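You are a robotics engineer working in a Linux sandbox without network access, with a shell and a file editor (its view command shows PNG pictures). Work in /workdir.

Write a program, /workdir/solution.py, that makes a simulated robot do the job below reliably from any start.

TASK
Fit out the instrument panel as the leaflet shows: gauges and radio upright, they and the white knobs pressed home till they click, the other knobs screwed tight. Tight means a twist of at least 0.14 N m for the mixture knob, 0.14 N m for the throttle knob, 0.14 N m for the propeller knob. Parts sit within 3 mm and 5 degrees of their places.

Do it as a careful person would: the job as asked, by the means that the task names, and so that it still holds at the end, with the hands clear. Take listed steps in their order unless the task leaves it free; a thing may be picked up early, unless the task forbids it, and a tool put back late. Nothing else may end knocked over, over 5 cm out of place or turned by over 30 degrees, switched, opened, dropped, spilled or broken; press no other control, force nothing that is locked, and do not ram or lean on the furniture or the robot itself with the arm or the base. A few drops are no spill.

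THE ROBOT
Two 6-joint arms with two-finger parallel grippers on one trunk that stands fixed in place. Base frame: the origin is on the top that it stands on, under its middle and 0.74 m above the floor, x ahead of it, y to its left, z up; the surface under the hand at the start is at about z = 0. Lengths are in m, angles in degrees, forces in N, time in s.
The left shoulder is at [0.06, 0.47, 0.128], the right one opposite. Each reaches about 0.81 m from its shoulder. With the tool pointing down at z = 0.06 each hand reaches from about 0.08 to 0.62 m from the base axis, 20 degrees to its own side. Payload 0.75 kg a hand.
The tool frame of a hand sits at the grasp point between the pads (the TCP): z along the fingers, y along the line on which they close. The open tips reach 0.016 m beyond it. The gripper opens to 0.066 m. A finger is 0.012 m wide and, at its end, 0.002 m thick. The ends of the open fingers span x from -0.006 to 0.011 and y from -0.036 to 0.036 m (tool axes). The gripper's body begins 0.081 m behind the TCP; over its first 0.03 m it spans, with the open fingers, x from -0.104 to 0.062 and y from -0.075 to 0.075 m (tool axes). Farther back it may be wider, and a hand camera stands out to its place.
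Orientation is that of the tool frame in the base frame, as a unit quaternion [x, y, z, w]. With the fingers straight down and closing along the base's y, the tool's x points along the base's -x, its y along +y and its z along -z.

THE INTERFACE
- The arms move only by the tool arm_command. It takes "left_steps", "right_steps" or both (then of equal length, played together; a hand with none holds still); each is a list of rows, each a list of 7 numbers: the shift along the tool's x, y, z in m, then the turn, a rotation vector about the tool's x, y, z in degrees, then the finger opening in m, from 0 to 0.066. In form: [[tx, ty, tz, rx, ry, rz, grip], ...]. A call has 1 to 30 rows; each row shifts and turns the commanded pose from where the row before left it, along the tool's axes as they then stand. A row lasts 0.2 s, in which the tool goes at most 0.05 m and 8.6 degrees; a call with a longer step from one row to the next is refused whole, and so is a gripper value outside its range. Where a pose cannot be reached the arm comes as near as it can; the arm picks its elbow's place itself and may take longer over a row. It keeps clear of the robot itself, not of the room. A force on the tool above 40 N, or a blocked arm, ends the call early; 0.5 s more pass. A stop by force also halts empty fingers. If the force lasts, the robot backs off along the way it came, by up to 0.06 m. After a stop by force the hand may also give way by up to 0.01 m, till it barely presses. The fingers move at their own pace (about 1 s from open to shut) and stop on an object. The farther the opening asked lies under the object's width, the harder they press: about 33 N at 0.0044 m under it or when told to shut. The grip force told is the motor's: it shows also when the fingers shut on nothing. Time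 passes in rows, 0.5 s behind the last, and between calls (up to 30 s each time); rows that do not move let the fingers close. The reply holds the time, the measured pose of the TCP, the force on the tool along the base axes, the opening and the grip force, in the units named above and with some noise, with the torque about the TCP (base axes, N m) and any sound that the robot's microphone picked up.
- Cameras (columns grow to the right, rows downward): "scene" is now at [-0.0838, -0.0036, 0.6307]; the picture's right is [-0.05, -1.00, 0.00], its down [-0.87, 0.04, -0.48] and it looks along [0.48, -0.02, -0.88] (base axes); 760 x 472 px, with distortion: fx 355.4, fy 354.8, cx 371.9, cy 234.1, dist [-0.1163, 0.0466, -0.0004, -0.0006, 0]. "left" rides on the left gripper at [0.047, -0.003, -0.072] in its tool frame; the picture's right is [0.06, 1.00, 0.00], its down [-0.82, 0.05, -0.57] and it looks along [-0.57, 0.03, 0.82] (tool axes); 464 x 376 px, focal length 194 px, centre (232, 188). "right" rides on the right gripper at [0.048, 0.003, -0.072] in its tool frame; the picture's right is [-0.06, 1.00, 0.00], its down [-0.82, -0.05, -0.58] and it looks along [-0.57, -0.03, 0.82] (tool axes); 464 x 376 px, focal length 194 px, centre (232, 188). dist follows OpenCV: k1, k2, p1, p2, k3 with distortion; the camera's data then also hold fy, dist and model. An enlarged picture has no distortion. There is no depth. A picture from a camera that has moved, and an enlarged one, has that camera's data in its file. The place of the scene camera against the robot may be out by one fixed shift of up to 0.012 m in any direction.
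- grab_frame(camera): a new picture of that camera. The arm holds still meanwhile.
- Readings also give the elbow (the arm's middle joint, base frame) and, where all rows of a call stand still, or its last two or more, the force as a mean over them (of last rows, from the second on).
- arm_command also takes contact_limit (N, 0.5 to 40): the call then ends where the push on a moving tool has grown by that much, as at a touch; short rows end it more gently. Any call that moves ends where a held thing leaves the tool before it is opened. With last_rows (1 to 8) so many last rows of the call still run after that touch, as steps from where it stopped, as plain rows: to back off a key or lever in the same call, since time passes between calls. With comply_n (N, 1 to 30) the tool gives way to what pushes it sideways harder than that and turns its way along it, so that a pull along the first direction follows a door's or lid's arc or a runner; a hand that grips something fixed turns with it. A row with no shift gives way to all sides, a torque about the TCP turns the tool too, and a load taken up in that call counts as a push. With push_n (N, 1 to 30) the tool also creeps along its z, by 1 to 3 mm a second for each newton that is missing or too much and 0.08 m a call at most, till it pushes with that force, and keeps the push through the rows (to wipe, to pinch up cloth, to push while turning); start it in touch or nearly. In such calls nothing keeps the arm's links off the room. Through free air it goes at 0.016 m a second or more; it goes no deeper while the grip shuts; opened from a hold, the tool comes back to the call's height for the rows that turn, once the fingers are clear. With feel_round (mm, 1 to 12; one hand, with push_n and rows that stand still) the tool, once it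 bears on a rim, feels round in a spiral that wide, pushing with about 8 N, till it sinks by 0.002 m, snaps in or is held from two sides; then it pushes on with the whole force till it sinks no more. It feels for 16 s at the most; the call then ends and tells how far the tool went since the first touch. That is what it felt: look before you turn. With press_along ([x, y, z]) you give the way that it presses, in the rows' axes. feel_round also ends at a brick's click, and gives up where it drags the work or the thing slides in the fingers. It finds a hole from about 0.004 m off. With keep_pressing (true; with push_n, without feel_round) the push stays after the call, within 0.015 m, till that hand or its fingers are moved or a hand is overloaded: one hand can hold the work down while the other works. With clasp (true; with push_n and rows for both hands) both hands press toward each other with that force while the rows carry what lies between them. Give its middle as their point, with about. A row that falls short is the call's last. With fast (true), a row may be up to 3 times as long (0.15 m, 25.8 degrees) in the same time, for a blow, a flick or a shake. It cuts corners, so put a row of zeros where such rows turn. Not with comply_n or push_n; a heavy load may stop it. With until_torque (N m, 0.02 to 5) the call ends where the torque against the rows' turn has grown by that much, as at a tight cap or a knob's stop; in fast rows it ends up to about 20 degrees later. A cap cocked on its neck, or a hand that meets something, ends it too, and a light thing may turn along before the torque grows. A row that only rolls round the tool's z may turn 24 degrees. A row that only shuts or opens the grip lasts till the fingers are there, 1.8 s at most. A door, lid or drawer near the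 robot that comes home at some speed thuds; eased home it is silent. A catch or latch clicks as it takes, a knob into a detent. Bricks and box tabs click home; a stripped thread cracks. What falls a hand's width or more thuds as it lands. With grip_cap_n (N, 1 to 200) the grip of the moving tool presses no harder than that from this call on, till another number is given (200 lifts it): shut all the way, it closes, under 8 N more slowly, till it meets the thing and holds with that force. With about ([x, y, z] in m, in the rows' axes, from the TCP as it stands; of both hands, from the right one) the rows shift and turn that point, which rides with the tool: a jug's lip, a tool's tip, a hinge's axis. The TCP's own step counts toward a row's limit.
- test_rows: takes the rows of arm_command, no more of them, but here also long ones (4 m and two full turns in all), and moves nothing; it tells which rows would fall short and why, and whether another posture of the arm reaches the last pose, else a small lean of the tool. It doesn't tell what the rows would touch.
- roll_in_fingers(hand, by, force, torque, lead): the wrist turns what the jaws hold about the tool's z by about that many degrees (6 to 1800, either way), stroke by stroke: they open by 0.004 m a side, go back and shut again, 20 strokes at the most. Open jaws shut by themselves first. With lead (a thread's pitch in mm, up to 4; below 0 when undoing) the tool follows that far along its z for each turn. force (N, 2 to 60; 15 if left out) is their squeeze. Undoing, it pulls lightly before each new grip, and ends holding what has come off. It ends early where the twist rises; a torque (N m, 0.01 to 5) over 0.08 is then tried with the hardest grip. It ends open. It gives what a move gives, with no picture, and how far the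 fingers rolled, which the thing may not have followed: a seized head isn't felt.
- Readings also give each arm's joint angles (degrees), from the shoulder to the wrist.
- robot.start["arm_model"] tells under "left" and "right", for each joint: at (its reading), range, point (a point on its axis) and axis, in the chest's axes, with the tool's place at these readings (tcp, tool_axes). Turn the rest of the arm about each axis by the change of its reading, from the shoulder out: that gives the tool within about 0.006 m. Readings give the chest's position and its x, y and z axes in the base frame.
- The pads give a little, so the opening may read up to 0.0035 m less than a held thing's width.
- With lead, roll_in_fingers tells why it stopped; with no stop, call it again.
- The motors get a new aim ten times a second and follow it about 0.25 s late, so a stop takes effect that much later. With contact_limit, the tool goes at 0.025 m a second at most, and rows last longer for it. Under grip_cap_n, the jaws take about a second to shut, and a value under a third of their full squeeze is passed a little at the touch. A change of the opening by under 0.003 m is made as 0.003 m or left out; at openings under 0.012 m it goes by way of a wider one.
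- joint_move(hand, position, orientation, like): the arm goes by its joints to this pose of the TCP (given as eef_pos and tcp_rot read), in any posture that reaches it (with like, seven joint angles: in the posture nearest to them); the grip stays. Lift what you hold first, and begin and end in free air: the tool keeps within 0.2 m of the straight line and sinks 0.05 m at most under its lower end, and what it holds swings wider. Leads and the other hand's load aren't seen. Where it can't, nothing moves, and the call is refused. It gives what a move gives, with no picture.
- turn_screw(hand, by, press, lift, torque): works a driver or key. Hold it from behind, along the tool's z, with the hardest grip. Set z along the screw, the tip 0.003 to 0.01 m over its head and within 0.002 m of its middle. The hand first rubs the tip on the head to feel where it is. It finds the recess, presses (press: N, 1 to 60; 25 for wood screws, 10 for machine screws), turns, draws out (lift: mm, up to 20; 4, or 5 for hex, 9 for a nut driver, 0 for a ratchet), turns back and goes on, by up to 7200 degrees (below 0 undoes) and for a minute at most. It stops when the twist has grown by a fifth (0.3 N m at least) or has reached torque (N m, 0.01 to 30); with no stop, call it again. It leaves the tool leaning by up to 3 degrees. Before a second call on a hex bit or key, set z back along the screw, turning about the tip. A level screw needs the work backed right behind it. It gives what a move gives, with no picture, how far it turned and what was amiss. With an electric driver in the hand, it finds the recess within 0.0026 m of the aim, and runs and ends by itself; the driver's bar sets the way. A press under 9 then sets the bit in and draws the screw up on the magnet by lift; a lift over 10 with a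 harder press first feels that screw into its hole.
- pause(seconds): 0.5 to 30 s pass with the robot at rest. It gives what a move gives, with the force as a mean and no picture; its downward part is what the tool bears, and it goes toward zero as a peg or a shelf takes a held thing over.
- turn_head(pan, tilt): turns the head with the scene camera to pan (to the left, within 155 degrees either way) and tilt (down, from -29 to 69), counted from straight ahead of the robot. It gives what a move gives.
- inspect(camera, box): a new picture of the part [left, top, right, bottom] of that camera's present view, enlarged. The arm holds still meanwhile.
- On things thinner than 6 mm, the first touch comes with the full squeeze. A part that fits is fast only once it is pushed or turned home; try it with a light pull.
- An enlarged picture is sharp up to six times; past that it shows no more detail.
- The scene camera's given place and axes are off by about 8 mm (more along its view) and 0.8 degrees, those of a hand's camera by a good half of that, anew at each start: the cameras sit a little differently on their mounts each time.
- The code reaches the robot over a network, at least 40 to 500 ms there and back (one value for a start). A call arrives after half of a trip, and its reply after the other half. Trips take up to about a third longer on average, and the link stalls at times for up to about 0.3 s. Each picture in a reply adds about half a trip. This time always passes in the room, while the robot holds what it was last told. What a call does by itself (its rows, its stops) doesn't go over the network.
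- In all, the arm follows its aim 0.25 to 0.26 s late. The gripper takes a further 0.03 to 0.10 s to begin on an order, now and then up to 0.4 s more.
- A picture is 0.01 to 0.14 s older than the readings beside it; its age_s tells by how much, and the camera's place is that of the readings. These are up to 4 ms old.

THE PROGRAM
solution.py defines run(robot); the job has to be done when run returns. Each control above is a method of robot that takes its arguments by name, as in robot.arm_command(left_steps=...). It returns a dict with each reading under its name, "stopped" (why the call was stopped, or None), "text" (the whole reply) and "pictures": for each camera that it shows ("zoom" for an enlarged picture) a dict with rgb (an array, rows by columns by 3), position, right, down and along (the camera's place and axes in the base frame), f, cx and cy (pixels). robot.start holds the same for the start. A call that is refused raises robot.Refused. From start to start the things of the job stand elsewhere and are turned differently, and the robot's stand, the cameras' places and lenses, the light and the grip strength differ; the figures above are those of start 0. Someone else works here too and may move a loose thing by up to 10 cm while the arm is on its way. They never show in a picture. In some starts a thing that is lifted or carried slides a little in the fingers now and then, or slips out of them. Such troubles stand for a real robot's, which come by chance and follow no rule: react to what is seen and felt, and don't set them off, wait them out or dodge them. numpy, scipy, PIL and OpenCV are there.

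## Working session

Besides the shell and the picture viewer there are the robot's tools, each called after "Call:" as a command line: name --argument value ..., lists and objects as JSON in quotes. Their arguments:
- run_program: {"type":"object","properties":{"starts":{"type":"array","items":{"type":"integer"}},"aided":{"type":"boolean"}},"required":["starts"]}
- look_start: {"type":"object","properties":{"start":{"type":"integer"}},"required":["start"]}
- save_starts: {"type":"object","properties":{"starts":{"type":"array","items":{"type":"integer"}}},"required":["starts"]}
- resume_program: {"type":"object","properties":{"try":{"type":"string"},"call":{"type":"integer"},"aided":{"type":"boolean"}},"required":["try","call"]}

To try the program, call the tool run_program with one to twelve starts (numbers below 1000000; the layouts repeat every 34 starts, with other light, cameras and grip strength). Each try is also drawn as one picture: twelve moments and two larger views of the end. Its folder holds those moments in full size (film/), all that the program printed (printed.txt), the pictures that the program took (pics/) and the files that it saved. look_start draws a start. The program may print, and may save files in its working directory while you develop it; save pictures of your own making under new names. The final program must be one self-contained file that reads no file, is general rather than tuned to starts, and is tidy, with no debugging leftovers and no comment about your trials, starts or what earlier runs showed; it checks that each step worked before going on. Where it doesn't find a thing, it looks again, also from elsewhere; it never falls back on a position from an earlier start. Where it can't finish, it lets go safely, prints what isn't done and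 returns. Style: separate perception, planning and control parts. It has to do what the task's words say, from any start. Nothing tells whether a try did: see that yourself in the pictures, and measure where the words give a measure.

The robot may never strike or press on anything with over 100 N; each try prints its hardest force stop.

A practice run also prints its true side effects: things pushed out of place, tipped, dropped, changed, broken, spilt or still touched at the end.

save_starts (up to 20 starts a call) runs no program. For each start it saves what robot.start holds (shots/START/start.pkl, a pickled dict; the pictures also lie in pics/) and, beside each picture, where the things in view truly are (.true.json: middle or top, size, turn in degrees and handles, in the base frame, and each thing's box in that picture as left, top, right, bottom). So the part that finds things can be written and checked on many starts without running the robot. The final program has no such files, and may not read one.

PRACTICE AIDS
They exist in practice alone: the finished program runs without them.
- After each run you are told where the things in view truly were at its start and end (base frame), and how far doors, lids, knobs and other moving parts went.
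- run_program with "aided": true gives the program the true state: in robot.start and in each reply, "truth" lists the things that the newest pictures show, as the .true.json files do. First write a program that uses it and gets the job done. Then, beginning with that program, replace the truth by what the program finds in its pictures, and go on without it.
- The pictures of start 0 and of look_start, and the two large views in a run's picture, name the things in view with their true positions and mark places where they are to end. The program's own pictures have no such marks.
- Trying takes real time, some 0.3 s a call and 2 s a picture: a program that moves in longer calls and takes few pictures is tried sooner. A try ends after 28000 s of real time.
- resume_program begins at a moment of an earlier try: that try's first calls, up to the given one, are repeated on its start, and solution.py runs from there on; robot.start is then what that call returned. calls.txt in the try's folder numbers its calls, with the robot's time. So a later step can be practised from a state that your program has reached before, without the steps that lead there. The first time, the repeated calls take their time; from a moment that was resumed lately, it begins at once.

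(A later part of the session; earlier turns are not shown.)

Call:
run_program --starts '[209,161,178,183,160,165]' --aided true

```text
start 209: the program ran to its end; ended at 1180 s after 492 calls; force stops 0; side effects: none; picture: runs/047_start209/film.png
truly, at the start (base frame, m): airspeed gauge middle [0.463, 0.02, 0.017], turned 7.0 degrees; horizon gauge middle [0.304, 0.523, 0.023], turned -5.0 degrees; altitude gauge middle [0.264, 0.322, 0.02], turned 137.0 degrees; turn gauge middle [0.122, 0.223, 0.018], turned -92.0 degrees; heading gauge middle [0.241, 0.439, 0.021], turned -167.0 degrees; climb gauge middle [0.594, 0.328, 0.015], turned -17.0 degrees; radio module middle [0.163, -0.246, 0.016], turned -129.0 degrees; radio knob middle [0.083, -0.332, 0.007], turned -118.0 degrees; radio knob middle [0.289, -0.242, 0.007], turned 126.0 degrees; mixture knob middle [0.327, -0.359, 0.01], turned -57.0 degrees; throttle knob middle [0.258, -0.332, 0.01], turned 53.0 degrees; propeller knob middle [0.491, -0.146, 0.01], turned -167.0 degrees; leaflet middle [0.636, 0.054, 0.133], turned -86.0 degrees
truly, at the end (base frame, m): airspeed gauge middle [0.366, 0.168, 0.047], turned -90.0 degrees; horizon gauge middle [0.304, 0.523, 0.023], turned -5.0 degrees; altitude gauge middle [0.366, 0.016, 0.044], turned -90.0 degrees; turn gauge middle [0.122, 0.223, 0.018], turned -92.0 degrees; heading gauge middle [0.241, 0.439, 0.021], turned -167.0 degrees; climb gauge middle [0.288, 0.016, 0.048], turned -90.0 degrees; radio module middle [0.212, 0.092, 0.049], turned -90.0 degrees; radio knob middle [0.083, -0.332, 0.007], turned -118.0 degrees; radio knob middle [0.289, -0.242, 0.007], turned 126.0 degrees; mixture knob middle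 [0.327, -0.359, 0.01], turned -57.0 degrees; throttle knob middle [0.258, -0.332, 0.01], turned 53.0 degrees; propeller knob middle [0.491, -0.146, 0.01], turned -167.0 degrees
52 DROP airspeed gauge [0.45  0.037 0.159]
57 Trouble: the fingers do not hold the airspeed gauge
70 Trouble: the airspeed gauge is not where the hand expects it
152 Trouble: the left arm was stopped on its way
213 DROP altitude gauge [0.313 0.281 0.167]
218 Trouble: the fingers do not hold the altitude gauge
284 DROP climb gauge [0.607 0.324 0.162]
289 Trouble: the fingers do not hold the climb gauge
336 Trouble: the left arm has no free way
414 DROP radio [ 0.195 -0.179  0.179]
419 Trouble: the fingers do not hold the radio

start 161: the program ran to its end; ended at 1742 s after 647 calls; force stops 5, the hardest at 42 N; side effects: none; picture: runs/047_start161/film.png
truly, at the start (base frame, m): airspeed gauge middle [0.465, -0.082, 0.017], turned 1.0 degrees; horizon gauge middle [0.114, 0.147, 0.023], turned 39.0 degrees; altitude gauge middle [0.413, 0.378, 0.02], turned 139.0 degrees; turn gauge middle [0.228, 0.345, 0.018], turned 91.0 degrees; heading gauge middle [0.048, 0.263, 0.021], turned -62.0 degrees; climb gauge middle [0.244, 0.194, 0.015], turned -23.0 degrees; radio module middle [0.199, -0.319, 0.016], turned 34.0 degrees; radio knob middle [0.419, -0.271, 0.007], turned -67.0 degrees; radio knob middle [0.085, -0.306, 0.007], turned -108.0 degrees; mixture knob middle [0.337, -0.277, 0.01], turned -116.0 degrees; throttle knob middle [0.262, -0.498, 0.01], turned -12.0 degrees; propeller knob middle [0.098, -0.042, 0.01], turned 72.0 degrees; leaflet middle [0.639, 0.042, 0.133], turned -92.0 degrees
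truly, at the end (base frame, m): airspeed gauge middle [0.366, 0.068, 0.047], turned -90.0 degrees; horizon gauge middle [0.114, 0.147, 0.023], turned 39.0 degrees; altitude gauge middle [0.366, -0.084, 0.044], turned -90.0 degrees; turn gauge middle [0.227, 0.353, 0.018], turned 94.0 degrees; heading gauge middle [0.048, 0.263, 0.021], turned -62.0 degrees; climb gauge middle [0.288, -0.084, 0.048], turned -90.0 degrees; radio module middle [0.212, -0.008, 0.049], turned -90.0 degrees; radio knob middle [0.419, -0.271, 0.007], turned -67.0 degrees; radio knob middle [0.085, -0.306, 0.007], turned -108.0 degrees; mixture knob middle [0.337, -0.277, 0.01], turned -116.0 degrees; throttle knob middle [0.262, -0.498, 0.01], turned -12.0 degrees; propeller knob middle [0.098, -0.042, 0.01], turned 72.0 degrees
73 DROP airspeed gauge [ 0.437 -0.041  0.153]
78 Trouble: the fingers do not hold the airspeed gauge
120 Trouble: the airspeed gauge is not where the hand expects it
261 DROP altitude gauge [0.442 0.32  0.194]
266 Trouble: the fingers do not hold the altitude gauge
407 DROP climb gauge [0.235 0.201 0.158]
412 Trouble: the fingers do not hold the climb gauge
571 DROP radio [ 0.209 -0.309  0.163]
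576 Trouble: the fingers do not hold the radio

start 178: the program ran to its end; ended at 3062 s after 996 calls; force stops 0; side effects: none; picture: runs/047_start178/film.png
truly, at the start (base frame, m): airspeed gauge middle [0.136, 0.018, 0.017], turned 143.0 degrees; horizon gauge middle [0.475, 0.296, 0.023], turned 179.0 degrees; altitude gauge middle [0.458, 0.063, 0.02], turned 174.0 degrees; turn gauge middle [0.366, 0.193, 0.018], turned -26.0 degrees; heading gauge middle [0.14, 0.338, 0.021], turned 124.0 degrees; climb gauge middle [0.237, 0.186, 0.015], turned 13.0 degrees; radio module middle [0.406, -0.438, 0.016], turned 53.0 degrees; radio knob middle [0.322, -0.38, 0.007], turned 106.0 degrees; radio knob middle [0.449, -0.281, 0.007], turned -158.0 degrees; mixture knob middle [0.028, -0.149, 0.01], turned -83.0 degrees; throttle knob middle [0.249, -0.272, 0.01], turned -166.0 degrees; propeller knob middle [0.383, -0.256, 0.01], turned -136.0 degrees; leaflet middle [0.632, -0.059, 0.133], turned -92.0 degrees; mug middle [0.69, -0.61, 0.048], turned -110.0 degrees
truly, at the end (base frame, m): airspeed gauge middle [0.366, 0.068, 0.047], turned -90.0 degrees; horizon gauge middle [0.475, 0.296, 0.023], turned 179.0 degrees; altitude gauge middle [0.366, -0.084, 0.044], turned -90.0 degrees; turn gauge middle [0.375, 0.201, 0.018], turned -39.0 degrees; heading gauge middle [0.14, 0.338, 0.021], turned 124.0 degrees; climb gauge middle [0.016, 0.282, 0.015], turned -43.0 degrees; radio module middle [0.212, -0.008, 0.049], turned -90.0 degrees; radio knob middle [0.322, -0.38, 0.007], turned 106.0 degrees; radio knob middle [0.449, -0.281, 0.007], turned -158.0 degrees; mixture knob middle [0.028, -0.149, 0.01], turned -83.0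 degrees; throttle knob middle [0.249, -0.272, 0.01], turned -166.0 degrees; propeller knob middle [0.383, -0.256, 0.01], turned -136.0 degrees
truly, parts that move: stapler arm turns from 0 (shut) to 9 (open) degrees: -0 at the start, -0 to -0 on the way, -0 at the end
53 DROP airspeed gauge [0.14  0.006 0.159]
58 Trouble: the fingers do not hold the airspeed gauge
154 Trouble: the airspeed gauge is nowhere to be seen
238 Trouble: the airspeed gauge is nowhere to be seen
324 Trouble: the airspeed gauge lies otherwise than it seemed
415 DROP altitude gauge [0.321 0.168 0.197]
420 Trouble: the fingers do not hold the altitude gauge
542 DROP climb gauge [0.217 0.132 0.157]
547 Trouble: the fingers do not hold the climb gauge
631 Trouble: the climb gauge is nowhere to be seen
702 Trouble: the climb gauge is nowhere to be seen
773 Trouble: the climb gauge is nowhere to be seen
844 Trouble: the climb gauge is nowhere to be seen
844 Not done: the climb gauge: the climb gauge is nowhere to be seen
880 DROP radio [ 0.42  -0.429  0.199]
886 Trouble: the fingers do not hold the radio

start 183: the program ran to its end; ended at 1098 s after 524 calls; force stops 3, the hardest at 40 N; side effects: dash radio was dropped, not set down; dash altitude was dropped, not set down; dash airspeed was dropped, not set down; dash climb was dropped, not set down; picture: runs/047_start183/film.png
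truly, at the start (base frame, m): airspeed gauge middle [0.458, 0.204, 0.017], turned -170.0 degrees; horizon gauge middle [0.253, 0.323, 0.023], turned -73.0 degrees; altitude gauge middle [0.136, 0.319, 0.02], turned -111.0 degrees; turn gauge middle [0.372, 0.285, 0.018], turned -18.0 degrees; heading gauge middle [0.276, 0.48, 0.021], turned 133.0 degrees; climb gauge middle [0.441, 0.414, 0.015], turned 112.0 degrees; radio module middle [0.404, -0.387, 0.016], turned 2.0 degrees; radio knob middle [0.442, 0.114, 0.007], turned -7.0 degrees; radio knob middle [0.356, -0.17, 0.007], turned 21.0 degrees; mixture knob middle [0.203, -0.184, 0.01], turned 59.0 degrees; throttle knob middle [0.262, -0.354, 0.01], turned 84.0 degrees; propeller knob middle [0.436, -0.156, 0.01], turned -143.0 degrees; leaflet middle [0.62, 0.128, 0.133], turned -95.0 degrees
truly, at the end (base frame, m): airspeed gauge middle [0.366, 0.168, 0.047], turned -90.0 degrees; horizon gauge middle [0.253, 0.323, 0.023], turned -73.0 degrees; altitude gauge middle [0.366, 0.016, 0.044], turned -90.0 degrees; turn gauge middle [0.372, 0.285, 0.018], turned -18.0 degrees; heading gauge middle [0.276, 0.48, 0.021], turned 133.0 degrees; climb gauge middle [0.288, 0.016, 0.048], turned -90.0 degrees; radio module middle [0.212, 0.092, 0.049], turned -90.0 degrees; radio knob middle [0.356, -0.17, 0.007], turned 21.0 degrees; mixture knob middle [0.203, -0.184, 0.01], turned 59.0 degrees; throttle knob middle [0.262, -0.354, 0.01], turned 84.0 degrees; propeller knob middle [0.436, -0.156, 0.01], turned -143.0 degrees
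53 DROP airspeed gauge [0.449 0.195 0.158]
58 Trouble: the fingers do not hold the airspeed gauge
123 DROP altitude gauge [0.173 0.244 0.157]
128 Trouble: the fingers do not hold the altitude gauge
264 DROP climb gauge [0.457 0.331 0.162]
269 Trouble: the fingers do not hold the climb gauge
373 DROP radio [ 0.415 -0.396  0.2  ]
378 Trouble: the fingers do not hold the radio
474 Trouble: the radio has swung in the fingers

start 160: the program ran to its end; ended at 997 s after 370 calls; force stops 2, the hardest at 40 N; side effects: none; picture: runs/047_start160/film.png
truly, at the start (base frame, m): airspeed gauge middle [0.325, 0.44, 0.017], turned -94.0 degrees; horizon gauge middle [0.459, 0.22, 0.023], turned -168.0 degrees; altitude gauge middle [0.504, 0.468, 0.02], turned -106.0 degrees; turn gauge middle [0.534, 0.317, 0.018], turned -107.0 degrees; heading gauge middle [0.332, 0.317, 0.021], turned 9.0 degrees; climb gauge middle [0.057, 0.171, 0.015], turned 95.0 degrees; radio module middle [0.236, -0.279, 0.016], turned -24.0 degrees; radio knob middle [0.268, -0.199, 0.007], turned 146.0 degrees; radio knob middle [0.073, -0.172, 0.007], turned 156.0 degrees; mixture knob middle [0.316, -0.198, 0.01], turned -9.0 degrees; throttle knob middle [0.097, -0.127, 0.01], turned 10.0 degrees; propeller knob middle [0.308, -0.421, 0.01], turned -32.0 degrees; leaflet middle [0.609, -0.026, 0.133], turned -91.0 degrees
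truly, at the end (base frame, m): airspeed gauge middle [0.366, 0.168, 0.047], turned -90.0 degrees; horizon gauge middle [0.459, 0.22, 0.023], turned -168.0 degrees; altitude gauge middle [0.366, 0.016, 0.044], turned -90.0 degrees; turn gauge middle [0.534, 0.317, 0.018], turned -107.0 degrees; heading gauge middle [0.332, 0.317, 0.021], turned 9.0 degrees; climb gauge middle [0.09, 0.206, 0.025], turned -120.0 degrees; radio module middle [0.236, -0.279, 0.016], turned -24.0 degrees; radio knob middle [0.268, -0.199, 0.007], turned 146.0 degrees; radio knob middle [0.073, -0.172, 0.007], turned 156.0 degrees; mixture knob middle [0.316, -0.198, 0.01], turned -9.0 degrees; throttle knob middle [0.097, -0.127, 0.01], turned 10.0 degrees; propeller knob middle [0.308, -0.421, 0.01], turned -32.0 degrees
52 DROP airspeed gauge [0.341 0.428 0.13 ]
57 Trouble: the fingers do not hold the airspeed gauge
121 DROP altitude gauge [0.517 0.417 0.135]
126 Trouble: the fingers do not hold the altitude gauge
246 DROP climb gauge [0.066 0.158 0.13 ]
251 Trouble: the fingers do not hold the climb gauge
335 Trouble: the left arm has no free way
340 Trouble: the left arm has no free way
345 Trouble: the left arm has no free way
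350 Trouble: the left arm has no free way
350 Not done: the climb gauge: the left arm has no free way
355 Trouble: the left arm has no free way
360 Trouble: the left arm has no free way
365 Trouble: the left arm has no free way
370 Trouble: the left arm has no free way
370 Not done: the radio: the left arm has no free way

start 165: the program ran to its end; ended at 1639 s after 653 calls; force stops 0; side effects: none; picture: runs/047_start165/film.png
truly, at the start (base frame, m): airspeed gauge middle [0.16, 0.2, 0.017], turned -30.0 degrees; horizon gauge middle [0.332, 0.239, 0.023], turned 111.0 degrees; altitude gauge middle [0.121, 0.306, 0.02], turned -128.0 degrees; turn gauge middle [0.389, 0.394, 0.018], turned -49.0 degrees; heading gauge middle [0.276, 0.329, 0.021], turned -161.0 degrees; climb gauge middle [0.432, 0.117, 0.015], turned 174.0 degrees; radio module middle [0.325, -0.327, 0.016], turned 104.0 degrees; radio knob middle [0.009, -0.177, 0.007], turned 7.0 degrees; radio knob middle [0.24, -0.299, 0.007], turned -26.0 degrees; mixture knob middle [0.403, -0.219, 0.01], turned 180.0 degrees; throttle knob middle [0.091, -0.325, 0.01], turned -170.0 degrees; propeller knob middle [0.188, -0.335, 0.01], turned 21.0 degrees; leaflet middle [0.58, -0.075, 0.133], turned -89.0 degrees
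truly, at the end (base frame, m): airspeed gauge middle [0.316, 0.118, 0.047], turned -90.0 degrees; horizon gauge middle [0.33, 0.239, 0.023], turned 111.0 degrees; altitude gauge middle [0.316, -0.034, 0.044], turned -90.0 degrees; turn gauge middle [0.389, 0.394, 0.018], turned -49.0 degrees; heading gauge middle [0.288, 0.337, 0.021], turned -179.0 degrees; climb gauge middle [0.238, -0.034, 0.048], turned -90.0 degrees; radio module middle [0.162, 0.042, 0.049], turned -90.0 degrees; radio knob middle [0.009, -0.177, 0.007], turned 7.0 degrees; radio knob middle [0.24, -0.299, 0.007], turned -26.0 degrees; mixture knob middle [0.403, -0.219, 0.01], turned 180.0 degrees; throttle knob middle [0.091, -0.325, 0.01], turned -170.0 degrees; propeller knob middle [0.188, -0.335, 0.01], turned 21.0 degrees
53 DROP airspeed gauge [0.175 0.194 0.137]
58 Trouble: the fingers do not hold the airspeed gauge
187 DROP altitude gauge [0.176 0.212 0.159]
192 Trouble: the fingers do not hold the altitude gauge
339 DROP climb gauge [0.41  0.104 0.159]
345 Trouble: the fingers do not hold the climb gauge
389 Trouble: the fingers do not hold the climb gauge
428 Trouble: the climb gauge lies otherwise than it seemed
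558 DROP radio [ 0.342 -0.258  0.169]
563 Trouble: the fingers do not hold the radio
```

```bash
cd /workdir/dev; W=150 ./tt.sh 047_start160 240 372 'zzzz' | grep -v "found \(horizon\|turn\|heading\|radio\|left\|right\|mixture\|prop\|throttle\)" | head -120; cat ../src/50_planning.py
```

```text
 240 measure climb gauge 11.0/11.0 (57 177 29.1 y95 l0.2) moved [-0.1 -0.4 -0.2 -0.0 0.1 -0.0]
 242 measure climb gauge 11.0/11.0 (57 178 87.3 y95 l0.4) moved [-0.0 0.1 0.2 0.2 -0.1 0.0]
 245 ! thud None
 245 grip 0.066 -> 0.0658
 246 grip 0 -> 0.0
 246 carry_over
 247 travel left (290 23 108.3 y0 l0.4) [2.0 1.3 -0.7 0.0 0.1 0.3]
 247 give_up
 250 grip 0.066 -> 0.066
 251 PRINT Trouble: the fingers do not hold the climb gauge
 251 look_round [0.293 0.027 0. ]
 252 travel left (270 500 300.0 y0 l0.0) [0.1 -1.3 -0.1 -0.1 0.7 -0.2]
 253 travel right (266 25 206.2 y180 l20.0) [0.8 1.8 -2.8 -0.2 0.3 -0.0]
 254 askew climb gauge None truth ([0.087, 0.046, 0.015], -74.0, 180)
 254 found climb gauge None truth ([0.087, 0.046, 0.015], -74.0)
 255 travel right (366 -18 184.8 y150 l20.0) [3.0 -1.7 -0.4 -0.6 -0.0 -0.9]
 256 askew climb gauge None truth ([0.087, 0.046, 0.015], -74.0, 180)
 256 found climb gauge None truth ([0.087, 0.046, 0.015], -74.0)
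 257 travel right (270 -500 300.0 y0 l0.0) [-0.4 -2.0 0.9 -0.3 0.0 -0.1]
 258 travel left (291 113 184.9 y-90 l20.0) [0.7 -2.4 1.6 0.0 -0.1 -0.2]
 259 askew climb gauge None truth ([0.087, 0.046, 0.015], -74.0, 180)
 259 found climb gauge None truth ([0.087, 0.046, 0.015], -74.0)
 260 travel left (270 500 300.0 y0 l0.0) [-2.1 0.1 -2.5 -0.1 0.2 -0.3]
 261 travel right (291 -59 184.8 y90 l20.0) [-0.2 -2.1 -0.1 -0.3 0.1 -0.0]
 262 askew climb gauge None truth ([0.087, 0.046, 0.015], -74.0, 180)
 262 found climb gauge None truth ([0.087, 0.046, 0.015], -74.0)
 263 travel right (207 29 184.8 y0 l20.0) [0.0 -0.4 -1.4 -0.0 0.5 0.3]
 264 askew climb gauge None truth ([0.087, 0.046, 0.015], -74.0, 180)
 264 found climb gauge None truth ([0.087, 0.046, 0.015], -74.0)
 264 tumbled climb gauge None
 264 survey
 265 travel right (270 -500 300.0 y0 l0.0) [1.9 1.6 -0.7 -0.3 0.3 0.2]
 273 found climb gauge None truth ([0.087, 0.046, 0.015], -74.0)
 273 found volume knob (267 -192 14.4 y0 l0.0) truth 
 273 found tuning knob (72 -165 14.3 y0 l0.0) truth 
 273 strays climb gauge [array([0.074, 0.048, 0.03 ])]
 273 search_panel
 274 found climb gauge None truth ([0.087, 0.046, 0.015], -74.0)
 274 look_round [0.074 0.048 0. ]
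 275 travel right (101 50 206.2 y0 l20.0) [-0.9 1.7 2.8 -0.2 0.3 -0.1]
 276 askew climb gauge None truth ([0.087, 0.046, 0.015], -74.0, 180)
 276 found climb gauge None truth ([0.087, 0.046, 0.015], -74.0)
 277 travel right (160 46 184.8 y180 l20.0) [8.0 -2.0 -0.0 -0.1 -0.4 -0.3]
 278 askew climb gauge None truth ([0.087, 0.046, 0.015], -74.0, 180)
 278 found climb gauge None truth ([0.087, 0.046, 0.015], -74.0)
 279 travel right (270 -500 300.0 y0 l0.0) [0.9 -0.9 0.8 -0.3 0.3 0.1]
 280 travel left (72 134 184.9 y-90 l20.0) [0.8 -0.9 -1.0 0.2 0.4 0.6]
 281 askew climb gauge None truth ([0.087, 0.046, 0.015], -74.0, 180)
 281 found climb gauge None truth ([0.087, 0.046, 0.015], -74.0)
 282 travel left (270 500 300.0 y0 l0.0) [1.0 0.9 0.0 -0.1 0.2 -0.5]
 283 travel right (72 -38 184.8 y90 l20.0) [-0.5 -3.8 -2.6 -0.9 0.1 -0.0]
 284 askew climb gauge None truth ([0.087, 0.046, 0.015], -74.0, 180)
 284 found climb gauge None truth ([0.087, 0.046, 0.015], -74.0)
 285 travel right (270 -500 300.0 y0 l0.0) [0.9 -0.0 -0.9 -0.4 0.3 0.4]
 286 travel left (29 121 184.9 y-60 l20.0) [0.7 1.2 -2.4 0.2 -0.0 0.4]
 287 askew climb gauge None truth ([0.087, 0.046, 0.015], -74.0, 180)
 287 found climb gauge None truth ([0.087, 0.046, 0.015], -74.0)
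 287 tumbled climb gauge (87 53 -0.9 y17 l179.9)
 287 LEG climb gauge right tilt 0 w 0.045 merit 30 (87 53 -0.9 y107 l179.9) -> (80 80 0.0 y120 l180.0) 
 287 pick_up
 288 travel left (270 500 300.0 y0 l0.0) [0.5 -2.2 0.7 -0.2 0.0 -0.4]
 289 travel right (98 56 93.1 y17 l0.1) [1.2 0.3 1.6 0.1 -0.1 0.1]
 290 measure climb gauge 12.1/12.1 (87 53 -2.3 y106 l179.9) moved [-0.1 -0.2 -1.4 0.0 -0.0 -0.2]
 292 measure climb gauge 8.8/8.9 (86 53 -2.8 y106 l179.9) moved [-0.2 -0.0 -0.5 0.0 0.0 0.0]
 296 settle [-1.6 0.3 -0.6 0.3 0.1 0.2]
 297 grip 0 -> 0.0439
 298 measure climb gauge 8.9/8.9 (86 53 -2.4 y107 l179.4) moved [-0.1 0.4 0.4 -0.2 0.6 0.3]
 300 measure climb gauge 8.7/8.8 (86 51 60.6 y107 l179.2) moved [0.1 -0.8 1.0 -0.1 0.2 -0.0]
 300 put_down
 300 carry_over
 301 travel right (89 85 83.5 y30 l1.0) [-0.3 -2.9 -1.5 -0.4 0.2 0.3]
 302 measure climb gauge 8.8/8.8 (80 77 48.4 y120 l179.9) moved [0.3 0.3 -0.2 0.3 -0.2 0.1]
 304 measure climb gauge 8.8/8.8 (80 79 4.5 y120 l179.3) moved [0.2 -0.6 -0.7 -0.2 0.0 -0.1]
 306 let_go
 307 grip 0.059 -> 0.059
 309 LEG climb gauge left tilt 42 w 0.045 merit 14 (80 80 0.0 y-150 l180.0) -> (80 200 29.0 y-30 l76.3) 
 309 pick_up
 310 travel right (270 -500 300.0 y0 l0.0) [-0.8 -1.9 -0.2 -0.3 -0.1 -0.1]
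 312 travel left (69 99 87.9 y120 l42.0) [-0.1 2.5 0.3 0.1 0.1 -0.1]
 313 measure climb gauge 10.3/10.3 (80 78 -2.8 y-149 l179.9) moved [0.2 -2.0 -2.8 -0.1 -0.0 0.5]
 315 measure climb gauge 9.0/9.6 (81 78 -3.5 y-150 l179.8) moved [0.5 0.0 -0.8 -0.0 -0.0 -0.1]
 317 settle [0.5 0.3 -0.5 0.3 -0.8 -0.3]
 318 grip 0 -> 0.0439
 319 measure climb gauge 8.1/8.3 (81 79 -2.7 y-149 l178.0) moved [-0.1 0.6 0.3 -1.1 -0.8 0.0]
 321 measure climb gauge 8.1/8.3 (81 82 53.6 y-149 l179.4) moved [-0.2 0.3 0.2 1.3 0.6 0.2]
 321 put_down
 321 carry_over
 322 travel left (95 227 92.7 y-122 l61.6) [2.9 0.4 2.0 0.3 -0.4 0.1]
 323 measure climb gauge 7.5/7.9 (83 200 79.1 y-29 l79.5) moved [-0.3 -0.5 -1.6 2.3 -1.4 0.6]
 325 measure climb gauge 6.7/7.8 (81 199 37.0 y-30 l76.1) moved [-0.5 -0.8 -0.3 -0.3 0.2 0.2]
 327 let_go
 328 grip 0.059 -> 0.059
 330 LEG climb gauge left tilt 40 w 0.054 merit 22 (80 200 29.0 y-30 l76.3) -> (120 160 30.0 y90 l0.0) 
 330 pick_up
 330 give_up
 332 grip 0.066 -> 0.066
 334 grip 0.066 -> 0.066
 335 PRINT Trouble: the left arm has no free way
 335 LEG climb gauge left tilt -48 w 0.054 merit 21 (80 200 29.0 y-30 l76.3) -> (120 160 30.0 y90 l0.0) 
 335 pick_up
 335 give_up
 337 grip 0.066 -> 0.066
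 339 grip 0.066 -> 0.066
 340 PRINT Trouble: the left arm has no free way
 340 LEG climb gauge left tilt 40 w 0.054 merit 18 (80 200 29.0 y-30 l76.3) -> (80 200 30.0 y120 l0.0) 
 340 pick_up
 340 give_up
 342 grip 0.066 -> 0.066
 344 grip 0.066 -> 0.066
 345 PRINT Trouble: the left arm has no free way
 345 LEG climb gauge left tilt -48 w 0.054 merit 18 (80 200 29.0 y-30 l76.3) -> (120 160 30.0 y90 l0.0) 
 345 pick_up
 345 give_up
 347 grip 0.066 -> 0.066
 349 grip 0.066 -> 0.066
 350 PRINT Trouble: the left arm has no free way
 350 PRINT Not done: the climb gauge: the left arm has no free way
 350 PART radio call 350 t=973 real 1510
 350 LEG radio right tilt 40 w 0.006 merit 24 (229 -283 18.7 y-24 l80.6) -> (229 -283 36.0 y0 l0.0) 
 350 pick_up
class Bench:
    """What stands on the table, as far as it is known."""

    # In the panel's frame: the far strip of the table with the other things on it, and the room round the table.
    OUT_OF_BOUNDS = [box(2, 0.2, -0.06, 0.05, y=0.48), box(2, 0.2, -0.06, 1, y=0.57),
                     box(0.2, 2, -0.06, 1, x=0.9), box(0.2, 2, -0.06, 1, x=-0.9)]
    # Any loose thing may have been moved, so the hand crosses the table above all of them.
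    CLUTTER = box(2, 2, 0, 0.035)

    def __init__(self, arms):
        self.panel = Panel()
        self.leaflet = []
        self.parts = kit()
        self.place_robot(arms)

    def place_robot(self, arms):
        """Set the robot's fixed parts where the arms' calibrations put them."""
        nominal = np.array([arm.kinematics.shoulder for arm in arms])
        shoulders = np.array([placed(arm.calibration.foot(), arm.kinematics.shoulder) for arm in arms])
        middle = shift(*(shoulders - nominal).mean(0)[:2])
        mast = Solid(middle @ turn(Y, -11) @ shift(z=0.22), (0.034, 0.034, 0.22), True)
        self.robot = [post(0.052, 0, 0.075).at(middle), mast]
        for x, y, z in shoulders:
            self.robot += [post(0.104, 0, 0.012, x, y), self.pillar((x, y, z)), box(0.14, 0.1, 0, 0.08, x - 0.13, y)]

    @staticmethod
    def pillar(shoulder):
        return post(0.086, 0, 0.16, *shoulder[:2])

    def set_leaflet(self, foot):
        self.leaflet = [Solid(foot @ turn(Y, 29) @ shift(0.01, 0, 0.155), (0.012, 0.216, 0.158)),
                        box(0.19, 0.43, 0, 0.03, x=0.11).at(foot)]

    def seats(self, part):
        """Whether the part is known to sit in its place, fast or not."""
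        if part.frame is None:
            return False
        off = inverse(self.panel.frame @ part.home) @ part.frame
        return (np.linalg.norm(off[:2, 3]) < 0.0035 and -0.005 < off[2, 3] < part.most_proud and lean_of(off) < 5
                and (len(part.SPINS) > 1 or abs(yaw_of(off)) < 5))

    def part_solids(self, without=None):
        return [solid for part in self.parts if part.frame is not None and part is not without
                for solid in part.solids()]

    def solids(self, without=None):
        return self.robot + self.panel.solids() + self.leaflet + self.part_solids(without)

    def obstacles(self, without=None):
        return self.solids(without) + [solid.at(self.panel.frame) for solid in self.OUT_OF_BOUNDS]


def clearance(arm, postures, opening, solids, load=np.zeros((0, 3)), strict=False):
    """The least room that the gripper, its load and the forearm keep from the solids.

    Fingertips need less; if strict, they too have no room where they touch.
    """
    skin, open_skin = Hand.skin(opening), Hand.skin(Hand.OPEN)
    bulk = np.r_[np.minimum(-0.15 * skin[:, 2] - 0.004, 0.008), np.zeros(len(load)), [0.045] * 3, [0.035] * 3]
    clouds, as_read = [], []
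    for q in postures:
        tool, (elbow, wrist, read) = arm.calibration.tool(q), arm.kinematics.chain(q)
        clouds.append(np.r_[placed(tool, np.r_[skin, load, [(0, 0, -0.15), (0, 0, -0.2)]]),
                            [wrist + (elbow - wrist) * t for t in (0.2, 0.4, 0.6, 0.8)]])
        as_read.append(placed(read, open_skin))
    clouds = np.array(clouds)
    low, high = clouds.min((0, 1)) - 0.08, clouds.max((0, 1)) + 0.08
    room = min(0.03, (clouds[..., 2] - bulk)[:, bulk > 0].min())
    # The robot keeps the gripper off its shoulder; it goes by its own readings, and reckons with open fingers.
    room = min(room, 4 * (Bench.pillar(arm.kinematics.shoulder).distance(np.array(as_read)).min() - 0.018))
    for solid in solids:
        if solid.distance(np.clip(solid.frame[:3, 3], low, high)) < max(solid.half):
            distances = solid.distance(clouds)
            room = min(room, (distances - bulk).min(), 4 * distances.min() if strict else room)
    return room


def raised(arm, q, height):
    """The posture with the tool lifted to at least that height."""
    tool = arm.calibration.tool(q)
    if tool[2, 3] >= height:
        return q
    lifted = arm.calibration.joints(arm.calibration.lifted(tool, height - tool[2, 3]))
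    lifted[5] = q[5] + wrapped(lifted[5] - q[5])
    return np.clip(lifted, *(arm.kinematics.limits + (5, -5)).T)


def drawn_in(arm, q):
    """The posture with the tool as high and turned as before, but near enough for the elbow to be well bent."""
    tool, twist = arm.kinematics.forward(q), q[5]
    inward = pose(0.01 * unit((arm.kinematics.shoulder - tool[:3, 3]) * (1, 1, 0)))
    while arm.kinematics.bend(q) < 45:
        tool = inward @ tool
        q = arm.kinematics.solve(tool)
    return np.r_[q[:5], twist]


def joint_line(arm, start, end):
    """Postures from start to end, a row apart."""
    knots = [arm.kinematics.forward(q) for q in np.linspace(start, end, 5)]
    distance, angle = np.sum([gap(a, b) for a, b in zip(knots, knots[1:])], 0)
    return list(np.linspace(start, end, 2 + int(max(distance / 0.036, angle / 7.4)))[1:])


def route(arm, goal, opening, solids, load):
    """Postures that lead to the goal: straight if that is free, else over the top; None if there is no way."""
    at_ends = clearance(arm, [arm.q, goal], opening, solids, load)
    best = (max(-0.01, min(0.002, at_ends - 0.002)), None)
    for height in (0.0, 0.13, 0.17, 0.22, 0.3):
        stops = [arm.q, raised(arm, arm.q, height), raised(arm, goal, height), goal]
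        if np.abs(goal - arm.q).max() > 30:
            stops[2:2] = [drawn_in(arm, stops[1] + (stops[2] - stops[1]) * share) for share in (0.2, 0.8)]
        path = [q for a, b in zip(stops, stops[1:]) if np.abs(a - b).max() > 1e-6 for q in joint_line(arm, a, b)]
        path = path or [goal]
        dense = [q for a, b in zip([arm.q, *path], path) for q in ((a + b) / 2, b)]
        room = clearance(arm, dense, opening, solids, load)
        if room > best[0]:
            best = (room, path)
        if room >= min(0.02, at_ends - 0.001):
            break
    return best[1]


def view_pose(arm, target, distance, yaw, tilt):
    """The tool's pose at which its camera has the target in clear view beyond the fingers."""
    tool = turn(Z, yaw) @ FINGERS_DOWN @ turn(Y, tilt)
    camera = tool @ arm.calibration.mount
    tool[:3, 3] = target - distance * unit(camera[:3, 2] - 0.3 * camera[:3, 1]) - camera[:3, 3]
    return tool


def panel_view(arm, bench, twist, tilt):
    """The tool's pose for a view of the panel with the wrist so twisted and tilted, or None."""
    for aside in np.arange(0, 0.2, 0.02):
        target = bench.panel.frame[:3, 3] + math.copysign(aside, arm.kinematics.shoulder[1]) * Y
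        tool = view_pose(arm, target, 0.19, arm.kinematics.bearing(target) + twist, tilt)
        q = arm.calibration.joints(tool)
        if arm.kinematics.ease(q) > 9 and clearance(arm, [q], Hand.OPEN, bench.obstacles()) > 0.02:
            return tool
    return None


def views_of(arms, target, solids):
    """Arms and tool poses for open views of a point: the steepest first, then slanting ones from all round."""
    views = []
    for arm, yaw, tilt in itertools.product(arms, range(0, 360, 30), (-20, 0, 20, 35)):
        tool = view_pose(arm, target, 0.25, yaw, tilt)
        q, eye = arm.calibration.joints(tool), placed(tool, arm.calibration.mount[:3, 3])
        if arm.kinematics.ease(q) > 3 and clearance(arm, [q], Hand.OPEN, solids) > 0.015:
            views.append((unit(eye - target), arm, tool))
    for wanted in (Z, Z + X, Z + Y, Z - Y, Z - X)[:len(views)]:
        yield views.pop(np.argmax([view[0] @ wanted for view in views]))[1:]


@dataclass
class Leg:
    """One carry: an arm takes the part where it starts and lets go of it at the end, on the table or at home."""
    arm: "Arm"
    grasp: Grasp
    start: np.ndarray
    end: np.ndarray
    ends_home: bool
    merit: float


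class Planner:
    """Chooses arm and grasp, and a place to set a part down where no single grasp serves."""

    LIFT = 0.06
    # The room wanted round the hand; the lesser figures eat into its margins, for a part that lies hemmed in.
    ROOMS = (0.003, 0.001, -0.002, -0.008)
    GOOD = 20

    def __init__(self, bench, arms):
        self.bench, self.arms = bench, arms
        self.failures = []

    def avoid(self, arm, tool):
        """Think less of holds like this one from now on."""
        self.failures.append((arm, tool))

    def dislike(self, arm, tool):
        return 6 * sum(other is arm and np.less(gap(tool, failed), (0.02, 20)).all() for other, failed in self.failures)

    def rate(self, arm, grasp, part, frame, solids, is_home=False, least_room=ROOMS[0]):
        """How well an arm can hold a part at a pose (0: not at all), and the best of the poses that look like it."""
        options = []
        if np.linalg.norm(frame[:3, 3] - arm.kinematics.shoulder) < 0.76:
            for spin in part.spins(frame, arm.kinematics.bearing(frame[:3, 3]), least_room < self.ROOMS[0]):
                spun = frame @ turn(Z, spin)
                tool = spun @ grasp.frame
                stops = tool, shift(z=(part.entry + 0.008) * is_home) @ tool, arm.calibration.lifted(tool, self.LIFT)
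                postures = [arm.calibration.joints(stop) for stop in stops]
                ease, twist = min(map(arm.kinematics.ease, postures)), arm.kinematics.sense * postures[0][5]
                if ease > 1:
                    dislike = self.dislike(arm, tool) + (part.awkwardness(twist) if is_home else 0.005 * abs(twist))
                    options.append((min(ease, 15) - dislike, postures, spun))
        best = (0.0, frame)
        for ease, postures, spun in sorted(options, key=lambda option: -option[0]):
            if best[0] > max(0, ease + 15.99):
                break
            room = clearance(arm, postures, grasp.opening, solids, strict=True)
            if room > least_room:
                best = max(best, (max(0.1, ease + 1000 * min(room, 0.016)), spun), key=lambda option: option[0])
        return best

    def holds(self, part, frame, grasps, solids, **options):
        """The arms and grasps that can hold the part at a pose, each with its merit and the pose as held."""
        rated = [(arm, grasp, *self.rate(arm, grasp, part, frame, solids, **options))
                 for arm in self.arms for grasp in grasps]
        return [hold for hold in rated if hold[2] > 0]

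    def best_leg(self, part, holds, end, solids, ends_home=False):
        legs = []
        for arm, grasp, merit, start in holds:
            end_merit, spun = self.rate(arm, grasp, part, end, solids, ends_home)
            if end_merit > 0:
                merit = 0.7 * min(merit, end_merit) + 0.3 * max(merit, end_merit)
                legs.append(Leg(arm, grasp, start, spun, ends_home, merit * (1 - abs(grasp.tilt) / 270)))
        return max(legs, key=lambda leg: leg.merit, default=None)

    def free_places(self, part, frame, rest, solids):
        """Poses on the table with room round the part, those on its way from a pose to its home first."""
        here, home = frame[:3, 3] * (1, 1, 0), (self.bench.panel.frame @ part.home)[:3, 3]
        spots = np.r_[[here], lattice(13, 25, 0.04).reshape(-1, 3) + (0.28, 0, 0)]
        outline = part.corners(rest) * (1, 1, 0) + 0.012 * Z
        outline = np.r_[outline, (outline + outline.mean(0)) / 2, [outline.mean(0)]]
        for spot in sorted(spots, key=lambda p: np.linalg.norm(p - here) + 0.7 * np.linalg.norm(p - home)):
            for yaw in range(0, 360 // len(part.SPINS), 30):
                points = placed(upright(spot, yaw), outline)
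                if all(solid.distance(points).min() > 0.022 for solid in solids):
                    yield upright(spot, yaw) @ rest

    def by_way_of_table(self, part, holds, rest, onward, solids, to_beat=0.0):
        """The best leg to a place on the table from which one of the onward holds can take the part."""
        if not holds or not onward:
            return None
        best, enough = (to_beat, None), min(self.GOOD + 4, 0.7 * max(hold[2] for hold in holds) + 6)
        for count, place in enumerate(self.free_places(part, part.frame, rest, solids)):
            leg = self.best_leg(part, holds, place, solids)
            if leg and leg.merit > best[0]:
                after = self.best_leg(part, onward, place, solids)
                if after and min(leg.merit, after.merit) > best[0]:
                    best = (min(leg.merit, after.merit), leg)
            if best[1] and best[0] > enough - count / 20 or to_beat and count > 200:
                break
        return best[1]

    def place_for(self, part, arm, grasp, frame):
        """The nearest place at which an arm can set down the part that it holds at a pose, or None."""
        solids = self.bench.obstacles(part)
        for place in self.free_places(part, frame, part.rest(frame), solids):
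            merit, spun = self.rate(arm, grasp, part, place, solids)
            if merit > 12:
                return spun
        return None

    def next_leg(self, part):
        """The leg that takes the part home, or one after which that is possible or much easier; else None."""
        solids = self.bench.obstacles(part)
        for room in self.ROOMS:
            holds = self.holds(part, part.frame, part.grasps(part.frame), solids, least_room=room)
            leg = self.leg_from(part, holds, solids)
            if leg:
                return leg
        return None

    def leg_from(self, part, holds, solids):
        home = self.bench.panel.frame @ part.home
        fitting = [grasp for grasp in part.grasps(home) if abs(grasp.tilt) <= part.MOST_TILT]
        at_home = self.holds(part, home, fitting, solids, is_home=True)
        if lean_of(part.frame) < 45:
            upright_enough = [hold for hold in holds if abs(hold[1].tilt) <= part.MOST_TILT]
            direct = self.best_leg(part, upright_enough, home, solids, True)
            if self.bench.seats(part) or direct and direct.merit > self.GOOD:
                return direct
            to_beat = direct.merit + 4 if direct else 0
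            return self.by_way_of_table(part, holds, part.standing, at_home, solids, to_beat) or direct
        righted = part.righted(part.frame)
        onward = at_home if righted is part.standing else self.righting_holds(part, righted)
        leg = self.by_way_of_table(part, [hold for hold in holds if hold[1].rights], righted, onward, solids)
        if leg and self.dislike(leg.arm, leg.start @ leg.grasp.frame) < 12:
            return leg
        moving, onward = [hold for hold in holds if not hold[1].rights], self.righting_holds(part, part.frame)
        return self.by_way_of_table(part, moving, part.rest(part.frame), onward, solids) or leg

    def righting_holds(self, part, frame):
        return [(arm, grasp, 100, None) for arm in self.arms for grasp in part.grasps(frame) if grasp.rights]

    def presser(self, part):
        """The arm and the tool's pose that press best on a fitted part: fingers upright, elbow well bent."""
        solids, face, options = self.bench.obstacles(part), (self.bench.panel.frame @ part.home)[:3, 3], []
        for arm, yaw, tilt in itertools.product(self.arms, range(0, 360, 30), (0, 12, 24)):
            tool = pinch(face, yaw, tilt, 0).frame
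            q = arm.calibration.joints(tool)
            if arm.kinematics.ease(q) > 1 and clearance(arm, [q], 0, solids) > 0:
                merit = min(arm.kinematics.bend(q), 70) - 1.5 * tilt - 0.05 * abs(q[5]) - self.dislike(arm, tool)
                options.append((merit, arm, tool))
        if not options:
            raise Trouble(f"no hand can press on the {part.name}")
        return max(options, key=lambda option: option[0])[1:]
```

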